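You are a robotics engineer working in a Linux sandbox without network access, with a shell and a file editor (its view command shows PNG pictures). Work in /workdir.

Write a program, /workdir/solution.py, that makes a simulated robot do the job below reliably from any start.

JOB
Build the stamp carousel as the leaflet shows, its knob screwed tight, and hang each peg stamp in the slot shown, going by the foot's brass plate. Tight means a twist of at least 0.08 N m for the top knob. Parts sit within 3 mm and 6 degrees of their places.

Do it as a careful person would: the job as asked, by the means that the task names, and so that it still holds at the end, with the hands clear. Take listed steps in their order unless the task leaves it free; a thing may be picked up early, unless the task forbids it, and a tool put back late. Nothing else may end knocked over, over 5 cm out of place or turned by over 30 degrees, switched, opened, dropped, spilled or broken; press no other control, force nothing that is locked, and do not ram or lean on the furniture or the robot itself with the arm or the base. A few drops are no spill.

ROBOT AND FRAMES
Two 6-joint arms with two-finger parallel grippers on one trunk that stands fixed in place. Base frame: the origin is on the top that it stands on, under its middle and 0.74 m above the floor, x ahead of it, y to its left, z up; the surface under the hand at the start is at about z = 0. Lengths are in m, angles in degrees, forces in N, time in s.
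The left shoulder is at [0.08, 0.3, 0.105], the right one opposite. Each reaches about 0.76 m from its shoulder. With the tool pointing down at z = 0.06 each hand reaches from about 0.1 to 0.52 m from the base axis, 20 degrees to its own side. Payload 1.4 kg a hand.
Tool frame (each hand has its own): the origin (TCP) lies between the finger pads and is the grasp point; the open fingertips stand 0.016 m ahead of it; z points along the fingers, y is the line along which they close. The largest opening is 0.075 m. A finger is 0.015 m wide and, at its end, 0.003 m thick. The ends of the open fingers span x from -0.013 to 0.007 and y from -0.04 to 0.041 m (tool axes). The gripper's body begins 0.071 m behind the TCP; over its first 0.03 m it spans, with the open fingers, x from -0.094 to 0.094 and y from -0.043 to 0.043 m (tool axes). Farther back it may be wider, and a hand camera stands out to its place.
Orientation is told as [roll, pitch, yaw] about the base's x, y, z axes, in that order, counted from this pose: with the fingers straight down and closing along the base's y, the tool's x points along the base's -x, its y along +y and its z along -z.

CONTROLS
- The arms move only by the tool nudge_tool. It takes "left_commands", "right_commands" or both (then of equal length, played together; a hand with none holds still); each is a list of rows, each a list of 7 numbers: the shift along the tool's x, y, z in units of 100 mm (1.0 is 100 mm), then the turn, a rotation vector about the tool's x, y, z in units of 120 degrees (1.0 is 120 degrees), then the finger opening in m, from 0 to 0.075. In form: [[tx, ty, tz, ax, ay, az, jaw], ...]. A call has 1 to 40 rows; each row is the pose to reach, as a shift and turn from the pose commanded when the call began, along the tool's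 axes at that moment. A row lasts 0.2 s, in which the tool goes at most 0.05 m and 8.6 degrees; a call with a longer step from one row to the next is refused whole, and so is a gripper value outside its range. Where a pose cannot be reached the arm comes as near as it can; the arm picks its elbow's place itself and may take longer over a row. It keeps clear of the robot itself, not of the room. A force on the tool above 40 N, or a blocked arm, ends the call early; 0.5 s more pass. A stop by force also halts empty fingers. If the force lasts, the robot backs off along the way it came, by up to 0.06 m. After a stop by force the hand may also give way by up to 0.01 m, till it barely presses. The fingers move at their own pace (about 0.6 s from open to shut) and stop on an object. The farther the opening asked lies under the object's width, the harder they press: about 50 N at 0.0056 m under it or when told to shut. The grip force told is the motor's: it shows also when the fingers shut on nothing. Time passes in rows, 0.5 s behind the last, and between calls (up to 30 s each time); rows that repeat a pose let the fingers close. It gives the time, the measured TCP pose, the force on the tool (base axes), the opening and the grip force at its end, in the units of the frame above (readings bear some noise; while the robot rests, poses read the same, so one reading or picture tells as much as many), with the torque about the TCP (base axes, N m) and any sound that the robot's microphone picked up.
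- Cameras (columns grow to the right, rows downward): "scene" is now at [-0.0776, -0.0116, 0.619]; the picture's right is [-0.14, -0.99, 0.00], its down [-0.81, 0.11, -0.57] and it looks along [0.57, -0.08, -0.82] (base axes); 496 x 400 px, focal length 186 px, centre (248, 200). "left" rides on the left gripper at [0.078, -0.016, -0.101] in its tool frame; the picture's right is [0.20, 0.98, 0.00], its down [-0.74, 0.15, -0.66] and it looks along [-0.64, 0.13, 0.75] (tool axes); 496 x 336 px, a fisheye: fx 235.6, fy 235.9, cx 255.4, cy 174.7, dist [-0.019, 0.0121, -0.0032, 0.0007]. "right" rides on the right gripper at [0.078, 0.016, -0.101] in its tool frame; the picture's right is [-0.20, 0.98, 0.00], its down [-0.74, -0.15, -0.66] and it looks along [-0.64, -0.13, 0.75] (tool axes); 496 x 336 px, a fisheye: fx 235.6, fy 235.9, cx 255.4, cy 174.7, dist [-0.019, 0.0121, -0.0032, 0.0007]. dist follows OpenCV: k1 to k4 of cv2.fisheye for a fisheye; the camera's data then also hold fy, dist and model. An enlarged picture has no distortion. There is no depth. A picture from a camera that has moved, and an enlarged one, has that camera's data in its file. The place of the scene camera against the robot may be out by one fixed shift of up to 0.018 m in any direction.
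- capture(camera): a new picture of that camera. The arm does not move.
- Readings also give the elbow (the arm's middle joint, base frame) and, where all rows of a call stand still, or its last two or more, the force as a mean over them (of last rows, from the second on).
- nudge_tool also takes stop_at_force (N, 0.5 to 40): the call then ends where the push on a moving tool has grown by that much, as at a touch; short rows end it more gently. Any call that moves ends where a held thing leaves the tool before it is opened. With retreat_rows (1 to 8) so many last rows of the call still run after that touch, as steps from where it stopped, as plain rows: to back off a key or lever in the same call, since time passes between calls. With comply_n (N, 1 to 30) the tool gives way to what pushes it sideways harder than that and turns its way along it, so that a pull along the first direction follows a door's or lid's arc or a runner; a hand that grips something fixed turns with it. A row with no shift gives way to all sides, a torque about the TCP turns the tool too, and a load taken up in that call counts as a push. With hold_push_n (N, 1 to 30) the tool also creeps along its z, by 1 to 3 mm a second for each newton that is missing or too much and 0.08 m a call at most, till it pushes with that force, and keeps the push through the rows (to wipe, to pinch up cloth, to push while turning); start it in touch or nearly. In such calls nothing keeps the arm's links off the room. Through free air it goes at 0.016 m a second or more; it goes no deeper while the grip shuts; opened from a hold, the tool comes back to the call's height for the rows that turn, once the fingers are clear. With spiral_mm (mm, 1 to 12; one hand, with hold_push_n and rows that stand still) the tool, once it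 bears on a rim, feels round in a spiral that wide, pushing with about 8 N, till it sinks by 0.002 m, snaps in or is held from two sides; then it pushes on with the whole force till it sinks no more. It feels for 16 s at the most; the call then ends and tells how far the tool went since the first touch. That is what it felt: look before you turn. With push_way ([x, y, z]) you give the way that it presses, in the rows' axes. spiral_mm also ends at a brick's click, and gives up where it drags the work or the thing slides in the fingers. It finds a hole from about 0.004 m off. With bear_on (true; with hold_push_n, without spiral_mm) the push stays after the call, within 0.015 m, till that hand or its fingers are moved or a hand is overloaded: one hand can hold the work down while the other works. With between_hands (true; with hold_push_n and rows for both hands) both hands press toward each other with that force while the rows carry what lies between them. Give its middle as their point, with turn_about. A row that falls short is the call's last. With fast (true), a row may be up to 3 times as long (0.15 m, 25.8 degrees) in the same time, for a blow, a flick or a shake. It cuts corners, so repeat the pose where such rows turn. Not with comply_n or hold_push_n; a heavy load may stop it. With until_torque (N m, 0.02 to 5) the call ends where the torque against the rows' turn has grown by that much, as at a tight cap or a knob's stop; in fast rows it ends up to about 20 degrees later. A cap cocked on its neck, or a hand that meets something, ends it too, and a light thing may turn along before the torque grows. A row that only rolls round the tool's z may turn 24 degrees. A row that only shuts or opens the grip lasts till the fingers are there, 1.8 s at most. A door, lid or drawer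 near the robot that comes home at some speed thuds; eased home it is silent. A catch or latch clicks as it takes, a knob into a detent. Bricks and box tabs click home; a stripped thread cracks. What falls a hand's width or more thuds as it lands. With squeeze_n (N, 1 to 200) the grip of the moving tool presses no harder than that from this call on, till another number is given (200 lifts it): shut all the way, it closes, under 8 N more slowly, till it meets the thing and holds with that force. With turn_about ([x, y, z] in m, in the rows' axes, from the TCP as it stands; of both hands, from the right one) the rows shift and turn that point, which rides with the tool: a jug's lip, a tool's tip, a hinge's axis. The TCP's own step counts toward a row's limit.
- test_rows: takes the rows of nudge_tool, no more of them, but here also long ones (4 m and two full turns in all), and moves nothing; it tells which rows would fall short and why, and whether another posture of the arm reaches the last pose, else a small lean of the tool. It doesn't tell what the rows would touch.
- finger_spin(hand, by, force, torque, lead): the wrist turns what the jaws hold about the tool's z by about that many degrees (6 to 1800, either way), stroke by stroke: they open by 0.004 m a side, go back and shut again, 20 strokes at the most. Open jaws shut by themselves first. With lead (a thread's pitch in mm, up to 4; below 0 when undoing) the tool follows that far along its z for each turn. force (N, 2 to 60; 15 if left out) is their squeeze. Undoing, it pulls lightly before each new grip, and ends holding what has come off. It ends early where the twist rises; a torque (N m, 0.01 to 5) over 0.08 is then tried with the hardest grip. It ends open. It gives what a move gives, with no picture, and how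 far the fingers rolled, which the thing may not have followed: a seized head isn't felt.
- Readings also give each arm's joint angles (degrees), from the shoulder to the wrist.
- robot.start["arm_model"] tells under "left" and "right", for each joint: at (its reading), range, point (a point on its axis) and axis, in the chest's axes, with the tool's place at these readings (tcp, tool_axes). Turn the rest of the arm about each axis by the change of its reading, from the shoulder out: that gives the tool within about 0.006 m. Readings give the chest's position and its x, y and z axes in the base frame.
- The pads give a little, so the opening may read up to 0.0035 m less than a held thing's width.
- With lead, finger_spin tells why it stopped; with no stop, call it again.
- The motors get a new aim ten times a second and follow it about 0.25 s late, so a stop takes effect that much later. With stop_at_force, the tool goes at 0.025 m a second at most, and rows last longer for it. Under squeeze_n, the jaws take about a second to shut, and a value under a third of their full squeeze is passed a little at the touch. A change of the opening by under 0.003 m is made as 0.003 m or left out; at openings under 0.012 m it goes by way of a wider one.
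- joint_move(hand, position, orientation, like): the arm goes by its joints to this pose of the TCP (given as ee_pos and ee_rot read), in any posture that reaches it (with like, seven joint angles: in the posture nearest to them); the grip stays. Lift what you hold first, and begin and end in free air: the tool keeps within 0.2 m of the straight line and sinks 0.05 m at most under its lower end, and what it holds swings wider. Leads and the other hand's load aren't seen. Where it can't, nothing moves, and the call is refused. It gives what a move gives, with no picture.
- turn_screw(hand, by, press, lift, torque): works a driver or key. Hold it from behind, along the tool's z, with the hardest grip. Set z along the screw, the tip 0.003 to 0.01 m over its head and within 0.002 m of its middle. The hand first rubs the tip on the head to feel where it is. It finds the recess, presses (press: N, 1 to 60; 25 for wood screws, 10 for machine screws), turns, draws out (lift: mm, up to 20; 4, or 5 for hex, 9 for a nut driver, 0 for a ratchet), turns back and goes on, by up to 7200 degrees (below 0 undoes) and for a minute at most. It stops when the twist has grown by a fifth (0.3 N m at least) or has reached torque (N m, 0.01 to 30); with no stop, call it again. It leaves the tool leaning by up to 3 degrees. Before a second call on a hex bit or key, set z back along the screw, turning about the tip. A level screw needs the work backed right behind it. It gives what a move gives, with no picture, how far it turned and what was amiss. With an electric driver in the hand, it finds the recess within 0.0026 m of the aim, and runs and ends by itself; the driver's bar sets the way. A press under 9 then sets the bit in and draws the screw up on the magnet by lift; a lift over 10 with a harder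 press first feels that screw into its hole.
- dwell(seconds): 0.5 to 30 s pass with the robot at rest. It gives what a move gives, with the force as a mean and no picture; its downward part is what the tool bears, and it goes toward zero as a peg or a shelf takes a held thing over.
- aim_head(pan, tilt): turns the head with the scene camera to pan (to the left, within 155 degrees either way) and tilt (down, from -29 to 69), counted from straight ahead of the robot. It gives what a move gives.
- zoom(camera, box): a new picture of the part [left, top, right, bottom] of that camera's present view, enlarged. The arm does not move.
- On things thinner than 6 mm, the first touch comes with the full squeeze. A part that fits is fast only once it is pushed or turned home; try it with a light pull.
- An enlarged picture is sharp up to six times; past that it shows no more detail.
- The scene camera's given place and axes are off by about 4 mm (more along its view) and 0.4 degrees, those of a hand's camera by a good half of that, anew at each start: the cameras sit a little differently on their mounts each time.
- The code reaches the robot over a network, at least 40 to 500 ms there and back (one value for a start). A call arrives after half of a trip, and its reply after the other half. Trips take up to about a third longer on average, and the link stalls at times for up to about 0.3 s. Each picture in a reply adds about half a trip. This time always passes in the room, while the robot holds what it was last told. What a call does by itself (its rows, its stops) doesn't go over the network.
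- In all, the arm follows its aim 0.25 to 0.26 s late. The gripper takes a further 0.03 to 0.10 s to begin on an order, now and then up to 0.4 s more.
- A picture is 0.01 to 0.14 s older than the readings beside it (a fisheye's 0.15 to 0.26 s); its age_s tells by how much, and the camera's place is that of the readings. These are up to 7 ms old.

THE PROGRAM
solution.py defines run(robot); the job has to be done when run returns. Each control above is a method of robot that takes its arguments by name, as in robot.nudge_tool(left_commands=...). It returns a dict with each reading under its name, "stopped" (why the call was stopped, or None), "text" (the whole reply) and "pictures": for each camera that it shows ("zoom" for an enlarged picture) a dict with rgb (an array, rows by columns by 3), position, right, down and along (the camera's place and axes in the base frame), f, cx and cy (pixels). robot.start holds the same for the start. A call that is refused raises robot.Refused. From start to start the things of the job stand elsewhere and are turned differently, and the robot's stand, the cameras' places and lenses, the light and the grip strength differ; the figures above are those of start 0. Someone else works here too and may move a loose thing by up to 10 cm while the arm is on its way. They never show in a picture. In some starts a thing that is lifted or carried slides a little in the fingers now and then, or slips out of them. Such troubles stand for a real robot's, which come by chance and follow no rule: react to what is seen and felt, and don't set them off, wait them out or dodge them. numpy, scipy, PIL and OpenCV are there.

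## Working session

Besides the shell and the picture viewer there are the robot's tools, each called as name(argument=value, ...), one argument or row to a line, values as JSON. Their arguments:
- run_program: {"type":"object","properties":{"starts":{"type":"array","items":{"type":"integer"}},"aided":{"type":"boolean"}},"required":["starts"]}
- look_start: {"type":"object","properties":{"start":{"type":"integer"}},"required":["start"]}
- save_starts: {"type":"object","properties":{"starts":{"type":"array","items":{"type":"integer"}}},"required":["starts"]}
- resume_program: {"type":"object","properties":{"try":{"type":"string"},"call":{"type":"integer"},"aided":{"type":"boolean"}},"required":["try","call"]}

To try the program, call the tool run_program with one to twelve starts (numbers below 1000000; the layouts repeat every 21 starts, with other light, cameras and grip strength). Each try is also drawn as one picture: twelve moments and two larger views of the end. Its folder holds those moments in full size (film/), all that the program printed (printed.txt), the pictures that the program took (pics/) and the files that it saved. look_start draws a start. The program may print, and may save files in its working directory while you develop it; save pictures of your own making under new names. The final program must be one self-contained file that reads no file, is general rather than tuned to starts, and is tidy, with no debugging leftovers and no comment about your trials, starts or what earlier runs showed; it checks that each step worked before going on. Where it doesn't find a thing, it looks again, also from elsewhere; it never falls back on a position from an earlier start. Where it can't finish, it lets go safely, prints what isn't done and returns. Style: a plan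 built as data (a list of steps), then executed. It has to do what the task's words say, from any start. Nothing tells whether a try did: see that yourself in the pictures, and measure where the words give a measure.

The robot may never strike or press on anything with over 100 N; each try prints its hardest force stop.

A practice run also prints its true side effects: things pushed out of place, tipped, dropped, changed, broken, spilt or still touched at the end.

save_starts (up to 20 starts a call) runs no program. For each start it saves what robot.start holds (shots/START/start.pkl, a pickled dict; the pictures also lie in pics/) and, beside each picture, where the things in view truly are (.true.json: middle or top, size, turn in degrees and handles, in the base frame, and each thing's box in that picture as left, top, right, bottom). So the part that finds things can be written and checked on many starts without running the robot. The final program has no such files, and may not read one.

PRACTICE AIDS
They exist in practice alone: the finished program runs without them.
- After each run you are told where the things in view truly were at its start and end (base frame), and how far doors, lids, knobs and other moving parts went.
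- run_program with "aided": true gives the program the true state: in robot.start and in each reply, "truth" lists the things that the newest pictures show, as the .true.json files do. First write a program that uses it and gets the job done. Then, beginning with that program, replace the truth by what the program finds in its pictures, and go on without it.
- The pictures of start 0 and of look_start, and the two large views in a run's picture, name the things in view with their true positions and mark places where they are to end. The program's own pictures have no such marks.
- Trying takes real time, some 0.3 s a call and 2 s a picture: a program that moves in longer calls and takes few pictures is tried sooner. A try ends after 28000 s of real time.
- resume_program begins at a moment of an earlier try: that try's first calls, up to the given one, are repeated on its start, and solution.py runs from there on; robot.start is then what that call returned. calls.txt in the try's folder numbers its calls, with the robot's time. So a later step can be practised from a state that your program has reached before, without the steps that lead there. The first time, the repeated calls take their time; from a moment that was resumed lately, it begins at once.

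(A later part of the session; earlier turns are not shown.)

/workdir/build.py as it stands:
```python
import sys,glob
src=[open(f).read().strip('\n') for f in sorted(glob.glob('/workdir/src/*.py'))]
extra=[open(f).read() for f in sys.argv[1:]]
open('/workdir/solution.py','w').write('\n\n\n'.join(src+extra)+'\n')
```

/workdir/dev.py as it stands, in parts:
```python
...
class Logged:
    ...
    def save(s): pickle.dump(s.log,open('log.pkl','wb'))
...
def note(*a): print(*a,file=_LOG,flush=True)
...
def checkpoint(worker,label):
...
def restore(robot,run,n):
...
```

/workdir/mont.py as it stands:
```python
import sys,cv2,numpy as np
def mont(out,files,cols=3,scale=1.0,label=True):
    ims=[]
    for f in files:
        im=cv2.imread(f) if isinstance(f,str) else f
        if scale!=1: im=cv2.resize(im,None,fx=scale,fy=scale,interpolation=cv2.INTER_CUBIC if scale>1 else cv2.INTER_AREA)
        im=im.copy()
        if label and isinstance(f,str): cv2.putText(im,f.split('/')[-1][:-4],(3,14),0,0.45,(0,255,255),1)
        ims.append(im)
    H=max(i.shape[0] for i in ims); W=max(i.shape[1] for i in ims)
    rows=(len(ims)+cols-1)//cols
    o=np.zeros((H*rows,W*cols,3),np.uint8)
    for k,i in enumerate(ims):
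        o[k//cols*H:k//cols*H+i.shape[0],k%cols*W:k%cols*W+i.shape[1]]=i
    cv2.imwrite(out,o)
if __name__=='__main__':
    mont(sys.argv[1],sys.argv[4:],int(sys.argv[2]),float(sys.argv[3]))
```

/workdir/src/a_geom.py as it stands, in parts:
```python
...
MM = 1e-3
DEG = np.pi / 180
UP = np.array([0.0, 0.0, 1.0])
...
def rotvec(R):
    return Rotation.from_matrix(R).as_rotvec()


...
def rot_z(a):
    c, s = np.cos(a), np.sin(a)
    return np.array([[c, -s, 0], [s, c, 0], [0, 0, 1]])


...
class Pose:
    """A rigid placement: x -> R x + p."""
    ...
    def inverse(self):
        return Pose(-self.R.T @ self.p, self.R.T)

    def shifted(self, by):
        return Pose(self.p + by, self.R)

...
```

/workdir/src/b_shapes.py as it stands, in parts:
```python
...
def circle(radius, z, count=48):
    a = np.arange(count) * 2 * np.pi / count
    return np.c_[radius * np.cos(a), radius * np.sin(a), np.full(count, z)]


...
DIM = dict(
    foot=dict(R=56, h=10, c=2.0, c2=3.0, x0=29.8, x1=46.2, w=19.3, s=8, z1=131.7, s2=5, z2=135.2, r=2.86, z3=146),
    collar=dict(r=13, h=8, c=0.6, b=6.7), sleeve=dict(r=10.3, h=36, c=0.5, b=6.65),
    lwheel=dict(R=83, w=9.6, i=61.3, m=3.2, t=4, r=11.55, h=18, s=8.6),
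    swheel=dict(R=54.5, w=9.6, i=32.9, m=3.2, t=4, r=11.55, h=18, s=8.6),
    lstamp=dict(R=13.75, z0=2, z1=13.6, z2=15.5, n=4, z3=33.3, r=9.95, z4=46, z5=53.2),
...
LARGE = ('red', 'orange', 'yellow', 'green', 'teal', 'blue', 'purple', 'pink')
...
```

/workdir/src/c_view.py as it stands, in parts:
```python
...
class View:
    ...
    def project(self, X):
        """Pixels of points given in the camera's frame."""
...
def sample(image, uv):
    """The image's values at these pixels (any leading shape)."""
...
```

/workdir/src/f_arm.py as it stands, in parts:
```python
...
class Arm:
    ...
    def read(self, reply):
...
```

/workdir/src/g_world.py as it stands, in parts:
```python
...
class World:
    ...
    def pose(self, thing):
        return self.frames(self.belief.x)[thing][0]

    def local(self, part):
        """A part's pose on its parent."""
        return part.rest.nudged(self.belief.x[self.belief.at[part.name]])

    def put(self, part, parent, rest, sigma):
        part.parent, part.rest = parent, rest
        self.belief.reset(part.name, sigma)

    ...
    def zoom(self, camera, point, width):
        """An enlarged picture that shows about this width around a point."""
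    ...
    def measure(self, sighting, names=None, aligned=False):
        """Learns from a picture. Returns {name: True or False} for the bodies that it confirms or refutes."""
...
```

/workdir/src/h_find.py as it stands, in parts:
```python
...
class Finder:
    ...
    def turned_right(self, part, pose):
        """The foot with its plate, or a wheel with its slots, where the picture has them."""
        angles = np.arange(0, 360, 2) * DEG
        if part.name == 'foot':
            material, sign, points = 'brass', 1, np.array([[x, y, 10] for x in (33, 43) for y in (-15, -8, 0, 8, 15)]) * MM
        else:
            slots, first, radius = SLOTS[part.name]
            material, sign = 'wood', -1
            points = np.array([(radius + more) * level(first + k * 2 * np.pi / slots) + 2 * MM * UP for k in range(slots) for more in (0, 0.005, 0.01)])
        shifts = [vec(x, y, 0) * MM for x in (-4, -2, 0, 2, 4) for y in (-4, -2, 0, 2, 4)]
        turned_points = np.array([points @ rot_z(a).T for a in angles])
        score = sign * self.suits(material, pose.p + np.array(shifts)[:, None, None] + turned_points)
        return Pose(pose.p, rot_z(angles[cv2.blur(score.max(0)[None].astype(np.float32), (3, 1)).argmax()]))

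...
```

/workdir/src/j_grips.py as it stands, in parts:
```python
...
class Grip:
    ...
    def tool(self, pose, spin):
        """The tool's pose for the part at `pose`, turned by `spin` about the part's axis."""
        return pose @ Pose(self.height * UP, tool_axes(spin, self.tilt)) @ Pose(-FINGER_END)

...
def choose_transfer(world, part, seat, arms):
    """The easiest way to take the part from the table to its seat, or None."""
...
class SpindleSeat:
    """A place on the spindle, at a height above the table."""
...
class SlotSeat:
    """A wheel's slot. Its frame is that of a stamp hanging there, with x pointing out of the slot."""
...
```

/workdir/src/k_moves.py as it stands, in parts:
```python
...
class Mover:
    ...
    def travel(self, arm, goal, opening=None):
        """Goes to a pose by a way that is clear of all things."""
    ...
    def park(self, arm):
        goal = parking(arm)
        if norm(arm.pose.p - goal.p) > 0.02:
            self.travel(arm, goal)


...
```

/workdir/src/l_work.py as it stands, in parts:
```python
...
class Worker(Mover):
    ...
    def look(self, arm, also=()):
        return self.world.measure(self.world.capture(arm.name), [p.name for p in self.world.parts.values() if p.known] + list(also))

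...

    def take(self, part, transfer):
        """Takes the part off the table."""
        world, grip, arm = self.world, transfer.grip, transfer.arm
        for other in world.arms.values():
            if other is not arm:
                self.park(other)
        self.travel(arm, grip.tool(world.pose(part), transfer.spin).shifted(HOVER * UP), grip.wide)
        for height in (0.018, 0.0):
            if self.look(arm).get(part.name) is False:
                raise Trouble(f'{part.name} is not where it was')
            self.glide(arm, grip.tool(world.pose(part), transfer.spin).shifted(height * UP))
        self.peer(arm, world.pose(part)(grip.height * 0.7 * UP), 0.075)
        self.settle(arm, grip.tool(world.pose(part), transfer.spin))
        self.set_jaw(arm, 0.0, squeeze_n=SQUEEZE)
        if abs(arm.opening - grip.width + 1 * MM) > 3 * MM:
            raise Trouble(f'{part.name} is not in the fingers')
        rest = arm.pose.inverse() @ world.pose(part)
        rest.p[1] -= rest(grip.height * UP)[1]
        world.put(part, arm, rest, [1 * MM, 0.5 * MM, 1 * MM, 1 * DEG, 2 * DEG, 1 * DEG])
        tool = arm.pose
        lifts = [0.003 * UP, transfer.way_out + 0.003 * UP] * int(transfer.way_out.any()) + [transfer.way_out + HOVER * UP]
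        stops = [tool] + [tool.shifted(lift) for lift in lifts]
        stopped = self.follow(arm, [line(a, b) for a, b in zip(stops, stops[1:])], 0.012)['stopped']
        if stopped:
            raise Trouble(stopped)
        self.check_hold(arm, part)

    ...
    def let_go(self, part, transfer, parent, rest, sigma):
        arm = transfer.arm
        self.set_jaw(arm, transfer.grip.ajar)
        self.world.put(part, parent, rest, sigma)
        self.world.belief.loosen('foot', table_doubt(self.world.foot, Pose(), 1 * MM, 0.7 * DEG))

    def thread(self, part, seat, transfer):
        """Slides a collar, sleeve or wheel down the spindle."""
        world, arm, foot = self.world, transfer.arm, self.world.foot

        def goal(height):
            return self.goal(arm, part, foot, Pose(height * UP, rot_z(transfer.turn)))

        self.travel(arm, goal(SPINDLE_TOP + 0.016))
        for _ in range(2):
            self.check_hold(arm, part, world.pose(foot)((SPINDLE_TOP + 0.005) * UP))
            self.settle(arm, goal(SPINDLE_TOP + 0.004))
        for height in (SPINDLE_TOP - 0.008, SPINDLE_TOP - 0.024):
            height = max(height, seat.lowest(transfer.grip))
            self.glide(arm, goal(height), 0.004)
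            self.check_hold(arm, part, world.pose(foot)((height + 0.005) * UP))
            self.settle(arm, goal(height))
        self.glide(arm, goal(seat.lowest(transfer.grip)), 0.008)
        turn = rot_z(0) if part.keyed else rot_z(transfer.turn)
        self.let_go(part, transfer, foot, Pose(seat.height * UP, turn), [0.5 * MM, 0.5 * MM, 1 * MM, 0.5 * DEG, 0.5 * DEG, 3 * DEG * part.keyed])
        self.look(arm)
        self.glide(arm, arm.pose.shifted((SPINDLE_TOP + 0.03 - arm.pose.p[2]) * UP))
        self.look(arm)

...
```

View /tmp/m.png

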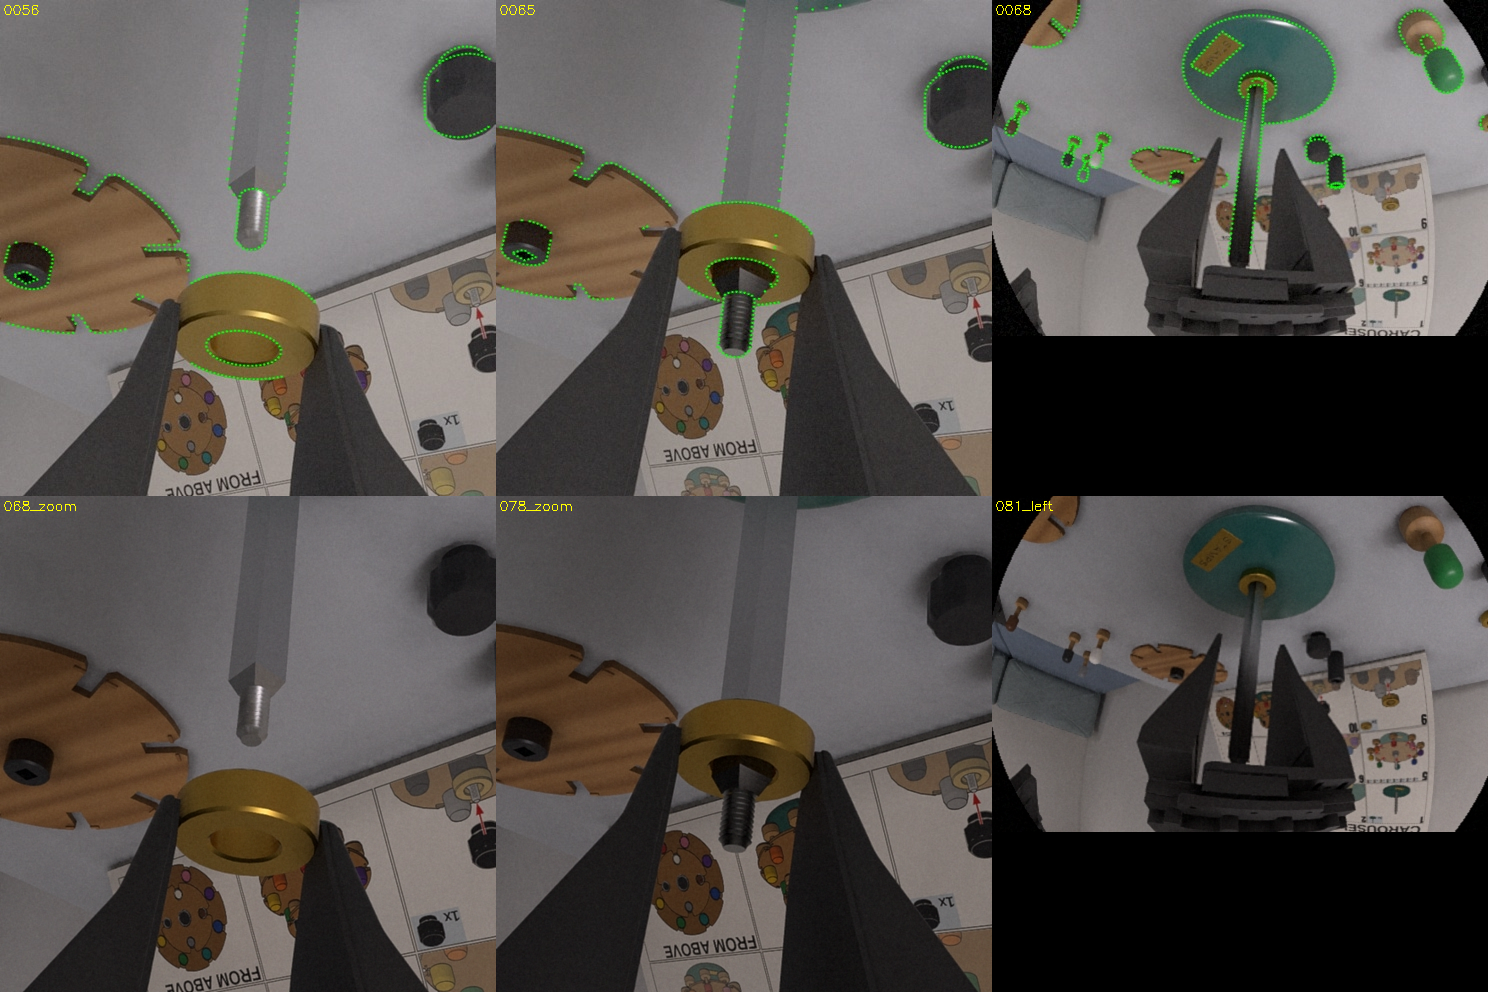

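```bash
cd /workdir && python3 - <<'E'
s=open('src/b_shapes.py').read()
s=s.replace("foot=dict(R=56, h=10,","foot=dict(R=56, h=12,")
open('src/b_shapes.py','w').write(s)
s=open('src/h_find.py').read()
s=s.replace("[[x, y, 10] for x in","[[x, y, DIM['foot']['h']] for x in")
open('src/h_find.py','w').write(s)
s=open('src/l_work.py').read()
s=s.replace('''    def take(self, part, transfer):''','''    def square_hole(self, arm, wheel):
        """Looks which way the wheel's square hole is turned; its eight slots leave that open by 45 degrees."""
        world, top = self.world, DIM[wheel.name]['h'] * MM
        sighting = world.zoom(arm.name, world.pose(wheel)(top * UP), 0.05)
        world.measure(sighting)
        camera = world.camera(arm.name, sighting.view, world.belief.x)[0]
        ring = np.array([circle(radius * MM, top, 64) for radius in (4.7, 5.0, 5.3)])
        light = sample(sighting.image, sighting.view.project((camera.inverse() @ world.pose(wheel))(ring))).mean((0, 2))
        sides = np.mean(light * np.cos(4 * np.arange(64) * 2 * np.pi / 64)) / light.mean()
        self.sides = sides
        if sides < 0:
            wheel.rest = wheel.rest @ Pose(R=rot_z(np.pi / 4))

    def take(self, part, transfer):''')
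s=s.replace("""        turn = rot_z(0) if part.keyed else rot_z(transfer.turn)
        self.let_go(part, transfer, foot, Pose(seat.height * UP, turn)""","""        self.let_go(part, transfer, foot, Pose(seat.height * UP)""")
open('src/l_work.py','w').write(s)
E
cat > exp7.py <<'E'
def do(k,name,seat_of,skill,ck=True):
    w=k.world; part=w.parts[name]; seat=seat_of(part); tr=choose_transfer(w,part,seat,list(w.arms.values()))
    if name=='lwheel':
        for o in w.arms.values():
            if o is not tr.arm: k.park(o)
        k.travel(tr.arm,tr.grip.tool(w.pose(part),tr.spin).shifted(0.08*UP),tr.grip.wide); k.look(tr.arm); k.square_hole(tr.arm,part); note('sides',k.sides)
        tr=choose_transfer(w,part,seat,[tr.arm])
    note('=====',name,tr.arm.name,tr.grip.tilt/DEG,tr.spin/DEG,tr.turn/DEG,tr.cost)
    k.take(part,tr); skill(part,seat,tr); note('local',name,w.local(part).p*1e3,rotvec(w.local(part).R)/DEG)
    if ck: checkpoint(k,name)
def run(robot):
    robot=Logged(robot)
    try:
        k=restore(robot,'010_start1',112); w=k.world
        w.put(w.parts['collar1'],w.foot,Pose(12*MM*UP),[0.5*MM]*3+[0]*3); w.put(w.parts['sleeve1'],w.foot,Pose(20*MM*UP),[0.5*MM]*3+[0]*3)
        do(k,'lwheel',lambda p:SpindleSeat(w,p,56*MM),k.thread)
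        for name in ('green','red'):
            do(k,name,lambda p:SlotSeat(w,p,w.parts['lwheel'],LARGE.index(name)),k.hang)
    except Exception: note(traceback.format_exc())
    finally: robot.save()
E
python3 build.py dev.py exp7.py; tail -2 runs/010_start1/calls.txt
```

```text
111 142.4 s capture
112 143.8 s dwell
```

resume_program(
  try="010_start1",
  call=112,
)

```text
start 1: the program ran to its end; ended at 219 s after 63 calls; force stops 0; side effects: rack large green is still touched; picture: runs/011_start1/film.png
truly, at the start (base frame, m): carousel foot middle [0.331, 0.022, 0.073], turned -82.0 degrees; brass collar middle [0.482, 0.215, 0.004], turned -162.0 degrees; spindle sleeve middle [0.403, 0.204, 0.018], turned -167.0 degrees; large slotted wheel middle [0.418, -0.216, 0.009], turned -98.0 degrees; spindle sleeve middle [0.491, 0.016, 0.018], turned 146.0 degrees; small slotted wheel middle [0.14, -0.038, 0.009], turned -107.0 degrees; brass collar middle [0.418, 0.247, 0.004], turned -168.0 degrees; large red peg stamp middle [0.221, 0.101, 0.027], turned -159.0 degrees; large orange peg stamp middle [0.328, 0.24, 0.027], turned -179.0 degrees; large yellow peg stamp middle [0.214, 0.264, 0.027], turned 170.0 degrees; large green peg stamp middle [0.343, 0.141, 0.027], turned -176.0 degrees; large teal peg stamp middle [0.167, 0.071, 0.027], turned 167.0 degrees; large blue peg stamp middle [0.336, 0.189, 0.027], turned 169.0 degrees; large purple peg stamp middle [0.216, 0.208, 0.027], turned 150.0 degrees; large pink peg stamp middle [0.284, 0.158, 0.027], turned 171.0 degrees; small white peg stamp middle [0.281, -0.207, 0.024], turned 171.0 degrees
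truly, at the end (base frame, m): carousel foot middle [0.331, 0.022, 0.073], turned -82.0 degrees; brass collar middle [0.482, 0.215, 0.004], turned -162.0 degrees; large slotted wheel middle [0.331, 0.022, 0.065], turned -81.0 degrees; spindle sleeve middle [0.491, 0.016, 0.018], turned 146.0 degrees; small slotted wheel middle [0.14, -0.038, 0.009], turned -107.0 degrees; large red peg stamp middle [0.221, 0.101, 0.027], turned -159.0 degrees; large orange peg stamp middle [0.328, 0.24, 0.027], turned -179.0 degrees; large yellow peg stamp middle [0.214, 0.264, 0.027], turned 170.0 degrees; large green peg stamp middle [0.429, -0.002, 0.054], turned 152.0 degrees; large teal peg stamp middle [0.167, 0.071, 0.027], turned 167.0 degrees; large blue peg stamp middle [0.336, 0.189, 0.027], turned 169.0 degrees; large purple peg stamp middle [0.216, 0.208, 0.027], turned 150.0 degrees; large pink peg stamp middle [0.284, 0.158, 0.027], turned 171.0 degrees; small white peg stamp middle [0.281, -0.207, 0.024], turned 171.0 degrees; small black peg stamp middle [0.245, -0.266, 0.024], turned 159.0 degrees; small grey peg stamp middle [0.282, -0.326, 0.024], turned 169.0 degrees
```

```bash
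cd /workdir && cut -c1-250 runs/011_start1/dev.txt
```

```text
113 move left 15 t=147.6 at=[219.3 358.5 248.3] miss=[ 0.4  0.9  1.7 -0.3  0.3 -0.1] w=30.0 g=0.0 F=[0.0, -0.2, 1.3] T=[0.0, -0.02, 0.02]  
114 move right 12 t=150.7 at=[ 412.1 -211.1  105.1] miss=[ 1.4 -1.1 -1.9 -0.2  0.2  0. ] w=38.1 g=0.0 F=[0.8, -0.2, 0.8] T=[0.0, 0.03, 0.02]  
115 see right full n=152 low=foot:0.42/13 dtool=[ 0.9 -0.   1.9  0.3 -0.1  0.2]
116 see right zoom n=143 low=lwheel:0.48/143 dtool=[0. 0. 0. 0. 0. 0.]
sides 0.22417805807815655
===== lwheel right 34.0 300.0 -90.0 1.3700468662948084
117 move right 3 t=152.7 at=[ 413.  -209.6   62.1] miss=[ 0.3 -2.5  0.5 -0.1 -0.1 -0.3] w=38.1 g=0.1 F=[0.3, -0.7, 0.1] T=[0.01, -0.01, 0.02]  
118 see right full n=184 low=foot:0.25/11 dtool=[ 0.9 -0.7  1.   0.1 -0.1 -0. ]
119 move right 3 t=154.2 at=[ 414.7 -212.2   41.9] miss=[-1.4  0.2 -1.1 -0.  -0.2  0.3] w=38.1 g=0.0 F=[0.9, 0.5, 0.6] T=[0.0, 0.0, -0.03]  
120 see right full n=191 low=foot:0.08/8 dtool=[ 0.2  0.1  0.3  0.1 -0.   0. ]
121 move right 3 t=155.8 at=[ 414.1 -212.3   23.6] miss=[-0.9  0.5 -0.8 -0.1  0.2  0.4] w=38.1 g=0.0 F=[-0.3, 0.9, 0.4] T=[-0.02, -0.01, -0.01]  
122 see right zoom n=121 low=lwheel:0.36/121 dtool=[0. 0. 0. 0. 0. 0.]
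123 move right 2 t=157.1 at=[ 412.9 -212.7   21.9] miss=[ 0.4  1.   1.1  0.2  0.  -0.1] w=38.1 g=0.2 F=[-1.5, 0.3, -0.4] T=[-0.04, -0.03, -0.04]  
124 move right 2 t=158.1 at=[ 413.9 -212.6   22.8] miss=[-0.3 -0.3  0.3  0.2  0.1 -0.2] w=38.1 g=0.0 F=[0.1, -0.1, -0.2] T=[0.01, 0.0, 0.01]  
125 move right 2 t=159.1 at=[ 412.3 -211.4   23.2] miss=[ 0.9  0.2 -0.1 -0.1 -0.2 -0.2] w=38.1 g=0.1 F=[0.3, 0.3, 0.2] T=[0.03, -0.02, 0.01]  
126 move right 2 t=160.1 at=[ 412.1 -211.9   22.6] miss=[ 1.3 -0.3  0.5 -0.1  0.1 -0. ] w=38.1 g=0.2 F=[0.7, 1.0, 0.0] T=[0.03, 0.03, -0.03]  
127 move right 3 t=162.1 at=[ 412.9 -211.7   23.4] miss=[-0.8 -0.2 -0.8 -0.1  0.1  0. ] w=22.7 g=25.1 F=[1.0, -0.1, -0.3] T=[0.08, -0.01, 0.03]  
128 move right 5 t=163.8 at=[ 412.4 -212.7   61.8] miss=[ 0.4  1.1  1.3  0.1 -0.4  0. ] w=22.7 g=25.1 F=[0.3, 0.3, -1.1] T=[0.02, -0.01, 0.04]  
129 see right full n=205 low=foot:0.27/10 dtool=[ 0.1 -0.1  0.3  0.1 -0.  -0.1] held lwheel 0.96/157 off=[ 0.3  0.   0.   0.2 -0.  -0.1] onfoot=[-48.6 248.3  38.5] lean=[-0.3 -0.2] yaw=-107.3 sd=1.5
130 move right 18 t=168.5 at=[326.5  23.8 185.5] miss=[-0.9 -1.  -0.6  0.8 -0.   0.1] w=22.7 g=25.5 F=[1.3, 0.6, -0.6] T=[0.01, 0.0, -0.01]  
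131 see right full n=225 low=yellow:0.64/14,sleeve1:0.53/8 dtool=[-0.9 -0.8 -1.5 -0.7 -0.   0.4] held lwheel 0.89/155 off=[2.8 0.2 3.7 0.5 0.8 0.7] onfoot=[  0.5   0.1 155.9] lean=[-1.1 -1.8] yaw=-90.3 sd=0.5
132 move right 2 t=169.9 at=[325.6  21.7 177.6] miss=[ 0.3  0.6  0.5 -0.1 -0.2  0.2] w=22.7 g=25.6 F=[-0.1, 1.7, 0.0] T=[0.03, -0.01, 0.0]  
133 move right 2 t=170.9 at=[325.4  21.7 176.4] miss=[ 0.4  0.5  1.5 -0.3 -0.1 -0. ] w=22.7 g=24.8 F=[0.5, 0.3, -0.1] T=[0.02, 0.01, 0.01]  
134 move right 2 t=171.9 at=[326.1  23.3 178.9] miss=[-0.3 -1.1 -1.  -0.3  0.2 -0. ] w=22.7 g=25.2 F=[-0.1, -0.5, -1.6] T=[0.02, 0.01, 0.02]  
135 move right 2 t=172.9 at=[325.8  22.  177.7] miss=[ 0.   0.2  0.2  0.3 -0.1  0. ] w=22.7 g=25.7 F=[0.2, 0.9, -0.2] T=[0.0, -0.01, -0.02]  
136 see right full n=224 low=yellow:0.58/15 dtool=[ 0.7 -1.  -0.4 -0.3 -0.1 -0.1] held lwheel 0.91/154 off=[2.7 0.3 3.5 0.6 0.8 0.8] onfoot=[ -0.6   1.5 149.5] lean=[-0.  -0.4] yaw=-90.3 sd=0.5
137 move right 2 t=174.2 at=[326.   21.2 176.7] miss=[ 0.7  0.3  1.   0.2  0.1 -0.1] w=22.7 g=25.7 F=[1.2, 0.7, 0.9] T=[-0.03, 0.0, 0.03]  
138 move right 2 t=175.3 at=[326.   22.4 179.2] miss=[-0.9  0.4 -1.4 -0.1  0.1  0. ] w=22.7 g=25.7 F=[0.5, 0.0, -1.8] T=[0.02, -0.01, 0.04]  
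139 move right 2 t=176.3 at=[325.5  21.9 177.5] miss=[ 0.3  0.3  0.3  0.   0.  -0.1] w=22.7 g=26.1 F=[0.6, 1.0, 0.1] T=[-0.02, 0.01, 0.04]  
140 move right 4 t=177.7 at=[325.7  22.1 165.3] miss=[ 0.7 -0.3  0.5  0.1 -0.2 -0.1] w=22.7 g=25.1 F=[1.0, 0.7, 0.1] T=[0.01, -0.03, 0.0]  
141 see right full n=226 low=foot:0.56/11,sleeve1:0.66/9 dtool=[ 0.2 -0.6 -0.4 -0.2 -0.1  0.1] held lwheel 0.92/154 off=[2.8 0.3 3.6 0.7 0.8 0.9] onfoot=[  0.1   0.8 137.1] lean=[-0.2 -0.3] yaw=-90.1 sd=0.5
142 move right 2 t=179.1 at=[326.   21.9 165.3] miss=[-0.2  0.4  0.5  0.3 -0.1 -0. ] w=22.7 g=25.2 F=[0.0, -0.2, -2.1] T=[-0.02, -0.01, 0.03]  
143 move right 5 t=180.7 at=[324.8  23.6 150.4] miss=[ 1.  -1.2 -0.5 -0.3 -0.1  0.1] w=22.7 g=24.8 F=[0.3, 0.6, 1.0] T=[-0.01, 0.04, 0.04]  
144 see right full n=233 low=foot:0.27/18,yellow:0.65/12 dtool=[ 0.3 -0.2 -0.5 -0.1 -0.1  0. ] held lwheel 0.91/146 off=[2.9 0.3 3.3 0.7 1.4 1. ] onfoot=[  0.6  -1.1 122.4] lean=[-0.5  0. ] yaw=-90.2 sd=0.5
145 move right 2 t=182.3 at=[325.   23.3 150.1] miss=[ 0.6 -0.9 -0.5 -0.1 -0.3  0. ] w=22.7 g=25.5 F=[1.4, 0.6, -0.5] T=[0.01, 0.01, 0.01]  
146 move right 2 t=183.3 at=[325.6  22.4 148.8] miss=[ 0.1 -0.   0.8 -0.2 -0.  -0. ] w=22.7 g=25.5 F=[0.2, 2.2, -0.6] T=[-0.03, 0.04, -0.01]  
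147 move right 2 t=184.3 at=[325.7  22.5 149. ] miss=[-0.1 -0.   0.6 -0.2 -0.1  0. ] w=22.7 g=25.4 F=[-1.1, -0.6, -0.4] T=[0.06, 0.01, 0.02]  
148 move right 2 t=185.3 at=[325.8  22.3 149.3] miss=[-0.2  0.2  0.3 -0.4  0.1  0. ] w=22.7 g=25.8 F=[0.9, 1.4, -0.2] T=[0.01, 0.0, -0.01]  
149 move right 10 t=187.9 at=[325.1  23.3  87.8] miss=[-0.3  0.2 -2.9 -0.4  0.  -0.2] w=22.7 g=25.8 F=[0.0, 1.6, 0.6] T=[-0.01, 0.02, 0.02]  
150 move right 3 t=189.4 at=[326.4  22.2  87.5] miss=[-1.4  1.2  0.4  0.2  0.   0. ] w=32.8 g=0.0 F=[0.4, 0.5, 1.1] T=[0.02, 0.04, -0.02]  
151 see right full n=313 low=foot:0.32/42,sleeve2:0.63/6 dtool=[ 0.5 -0.5 -1.8 -0.2 -0.   0. ]
152 move right 9 t=192.3 at=[328.3  22.6 175.3] miss=[-0.8 -1.1  1.9  0.4  0.6 -0. ] w=32.8 g=0.1 F=[-1.2, -1.3, -1.4] T=[-0.02, -0.04, -0.02]  
153 see right full n=241 low=foot:0.43/29,yellow:0.63/14 dtool=[-0.1 -0.3 -1.  -0.2  0.   0. ]
local lwheel [ 0.  -0.2 55.4] [0.1 0.1 0.3]
CHECKPOINT 154 lwheel
===== green left 22.0 350.0 -20.00000000000003 8.595598474468611
155 move right 17 t=198.4 at=[ 218.7 -360.5  254.7] miss=[ 1.2  1.1 -3.1  0.4  0.1  0.3] w=32.8 g=0.0 F=[-0.2, -0.3, 1.4] T=[0.02, -0.02, -0.03]  
156 move left 12 t=201.4 at=[336.8 147.   96.9] miss=[ 1.6  0.5 -4.   0.6 -0.1  0.3] w=35.0 g=0.1 F=[0.1, -0.5, 0.3] T=[0.02, 0.04, 0.01]  
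157 see left full n=323 low=foot:0.50/50 dtool=[ 0.   0.6  0.6 -0.2 -0.2 -0. ]
158 move left 4 t=203.2 at=[338.3 147.9  70.3] miss=[ 0.1 -0.4  0.5 -0.1 -0.2 -0. ] w=35.0 g=0.0 F=[-0.2, -1.0, 0.4] T=[0.01, -0.02, -0.02]  
159 see left full n=344 low=foot:0.55/63 dtool=[ 0.2  0.2  0.2 -0.1 -0.1  0. ]
160 move left 3 t=204.7 at=[338.  147.   53.7] miss=[ 0.4  0.5 -0.9 -0.  -0.1  0.1] w=35.0 g=0.2 F=[0.3, 1.5, 0.1] T=[-0.01, -0.02, -0.03]  
161 see left zoom n=242 low=green:0.58/188,pink:0.44/36 dtool=[ 0.4  0.  -1.  -0.  -0.1 -0. ]
162 move left 2 t=206.0 at=[338.7 148.1  51.3] miss=[ 0.1  0.3  1.7 -0.1  0.2 -0. ] w=35.0 g=0.1 F=[-0.1, -0.4, -0.5] T=[0.01, -0.01, -0.01]  
163 move left 2 t=207.0 at=[338.4 148.1  52.3] miss=[ 0.  -0.5  0.7 -0.2  0.1 -0.2] w=35.0 g=0.0 F=[0.5, -0.1, -1.2] T=[0.0, 0.02, 0.0]  
164 move left 2 t=208.0 at=[338.7 148.1  52.5] miss=[-0.3 -0.5  0.5 -0.2  0.1 -0.1] w=35.0 g=0.1 F=[0.4, -0.1, -0.2] T=[0.02, 0.01, -0.01]  
165 move left 2 t=209.0 at=[337.8 147.6  53.7] miss=[ 0.6 -0.  -0.8  0.1  0.2 -0. ] w=35.0 g=0.1 F=[1.1, 0.7, -0.3] T=[-0.03, 0.03, -0.03]  
166 move left 3 t=211.0 at=[337.8 147.   54.2] miss=[-0.1  0.6 -0.4 -0.  -0.3  0. ] w=18.8 g=25.3 F=[0.2, 0.0, -0.4] T=[0.01, -0.03, 0.0]  
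167 move left 5 t=212.7 at=[338.6 148.1  92.5] miss=[-0.9 -1.3  1.8  0.  -0.  -0. ] w=18.8 g=25.5 F=[0.1, -0.3, -1.1] T=[-0.02, 0.0, 0.02]  
168 see left full n=328 low=foot:0.47/53 dtool=[-0.3  0.   0.2 -0.  -0.1  0. ] held green 0.88/35 off=[ 1.2 -0.4 -0.8  0.   0.9  0. ] onfoot=[ -27.9 -116.3   38.8] lean=[-0.8  0.2] sd=1.5
169 see left zoom n=259 low=green:0.58/125,blue:0.43/70 dtool=[ 0.1 -0.  -0.1 -0.1  0.2 -0.1] held green 0.58/125 off=[ 1.1 -0.2 -1.6  0.1 -0.   0.6] onfoot=[ -27.8 -116.4   39.5] lean=[-0.1  0.1] sd=1.3
170 move left 12 t=216.4 at=[427.8   6.7 122.9] miss=[-0.5  0.8 -3.3  0.2 -0.1 -0.2] w=18.8 g=25.9 F=[-1.0, 0.4, 0.2] T=[0.06, 0.0, 0.0]  
171 see left full n=151 low=foot:0.17/39,knob:0.37/18 dtool=[ 0.1  1.2 -0.7  0.2  0.   0.1] held green 0.92/35 off=[ 1.4 -0.3 -1.1  0.1  0.7  0.5] onfoot=[-93.8  37.1  68.6] lean=[-0.5  0.7] sd=1.1
172 see left zoom n=241 low=green:0.67/121,sleeve2:0.63/87,knob:0.53/33 dtool=[-0.  -0.2 -0.4 -0.1 -0.  -0. ] held green 0.67/121 off=[ 0.8 -0.2 -1.   0.3  0.1  0.5] onfoot=[-94.2  37.7  68.3] lean=[-0.3  0. ] sd=1.1
173 move left 5 t=218.6 at=[425.2   6.9  83.1] miss=[ 1.6  0.7  1.6 -0.2 -0.3 -0.1] w=18.8 g=25.2 F=[0.9, -0.5, 0.4] T=[-0.01, 0.01, 0.0]  
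174 see left full n=214 low=foot:0.07/94,green:0.58/35,knob:0.00/18 dtool=[ 0.4  0.9 -0.5  0.2  0.1  0. ] held green 0.58/35 off=[ 0.7 -0.3 -0.6  0.2  0.2  0.5] onfoot=[-92.1  37.2  28.7] lean=[-0.2  0.5] sd=1.1
175 see left zoom n=289 low=green:0.41/120,sleeve2:0.55/94,knob:0.05/74 dtool=[ 0.2 -0.2 -0.5 -0.1  0.  -0. ] held green 0.41/120 off=[ 0.7 -0.3 -0.6  0.2  0.2  0.5] onfoot=[-92.2  37.6  28.2] lean=[-0.2  0.4] sd=1.1
Traceback (most recent call last):
  File "solution.py", line 1643, in run
    do(k,name,lambda p:SlotSeat(w,p,w.parts['lwheel'],LARGE.index(name)),k.hang)
    ~~^^^^^^^^^^^^^^^^^^^^^^^^^^^^^^^^^^^^^^^^^^^^^^^^^^^^^^^^^^^^^^^^^^^^^^^^^^
  File "solution.py", line 1634, in do
    k.take(part,tr); skill(part,seat,tr); note('local',name,w.local(part).p*1e3,rotvec(w.local(part).R)/DEG)
                     ~~~~~^^^^^^^^^^^^^^
  File "solution.py", line 1544, in hang
    self.check_hold(arm, part, neck())
    ~~~~~~~~~~~~~~~^^^^^^^^^^^^^^^^^^^
  File "solution.py", line 1496, in check_hold
    raise Trouble(f'{part.name} has moved in the fingers')
<run_path>.Trouble: green has moved in the fingers
```

View /workdir/runs/011_start1/film.png

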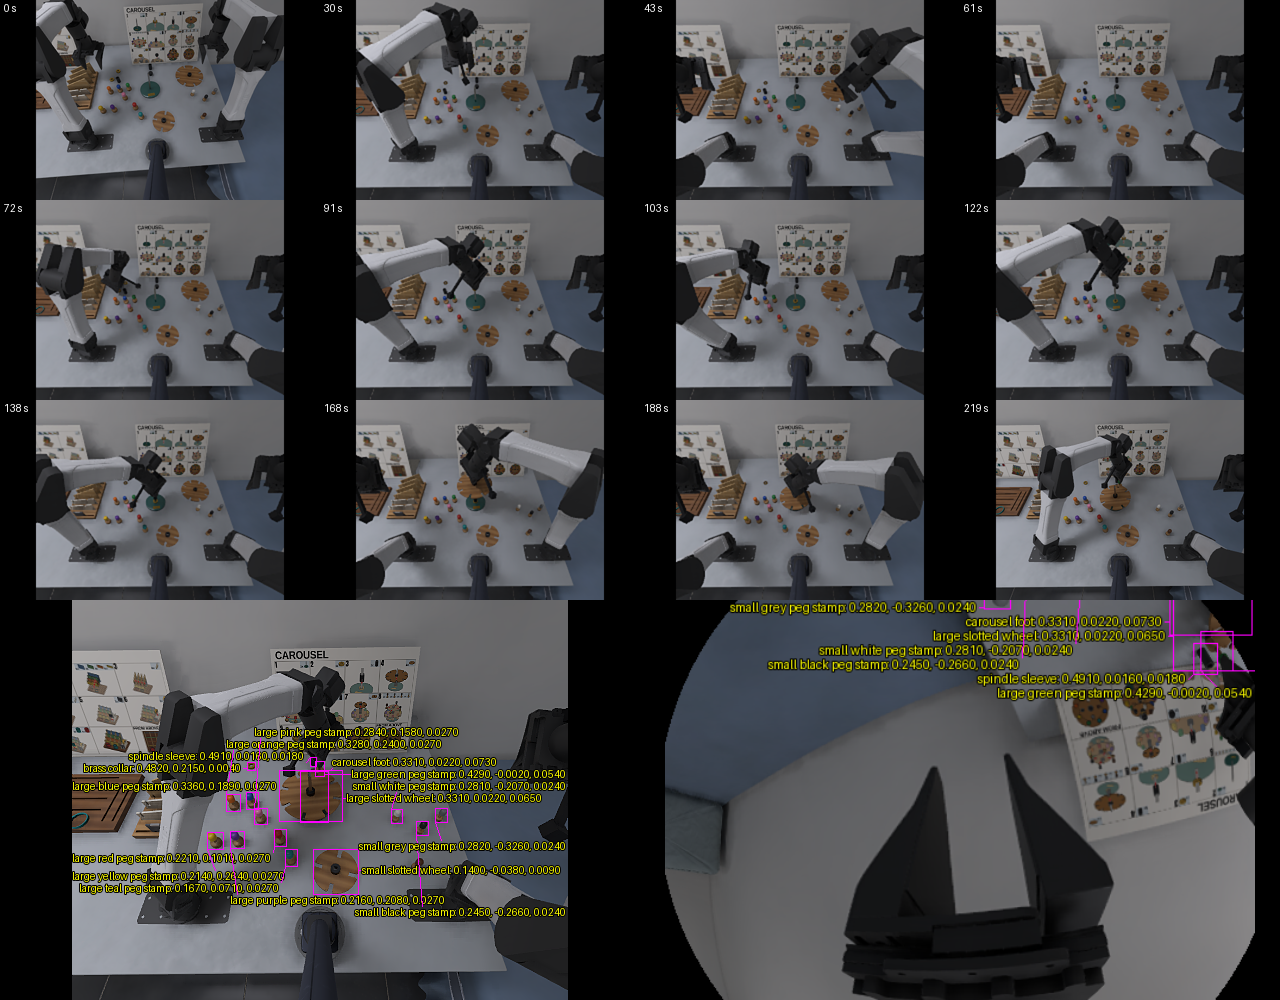

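```bash
cd /workdir && M=runs/011_start1/m; python3 mont.py /tmp/m.png 3 1.0 $M/0116.jpg $M/0122.jpg $M/0161.jpg $M/0169.jpg $M/0172.jpg $M/0175.jpg $M/0131.jpg $M/0151.jpg $M/0174.jpg
```

```text
(no output)
```

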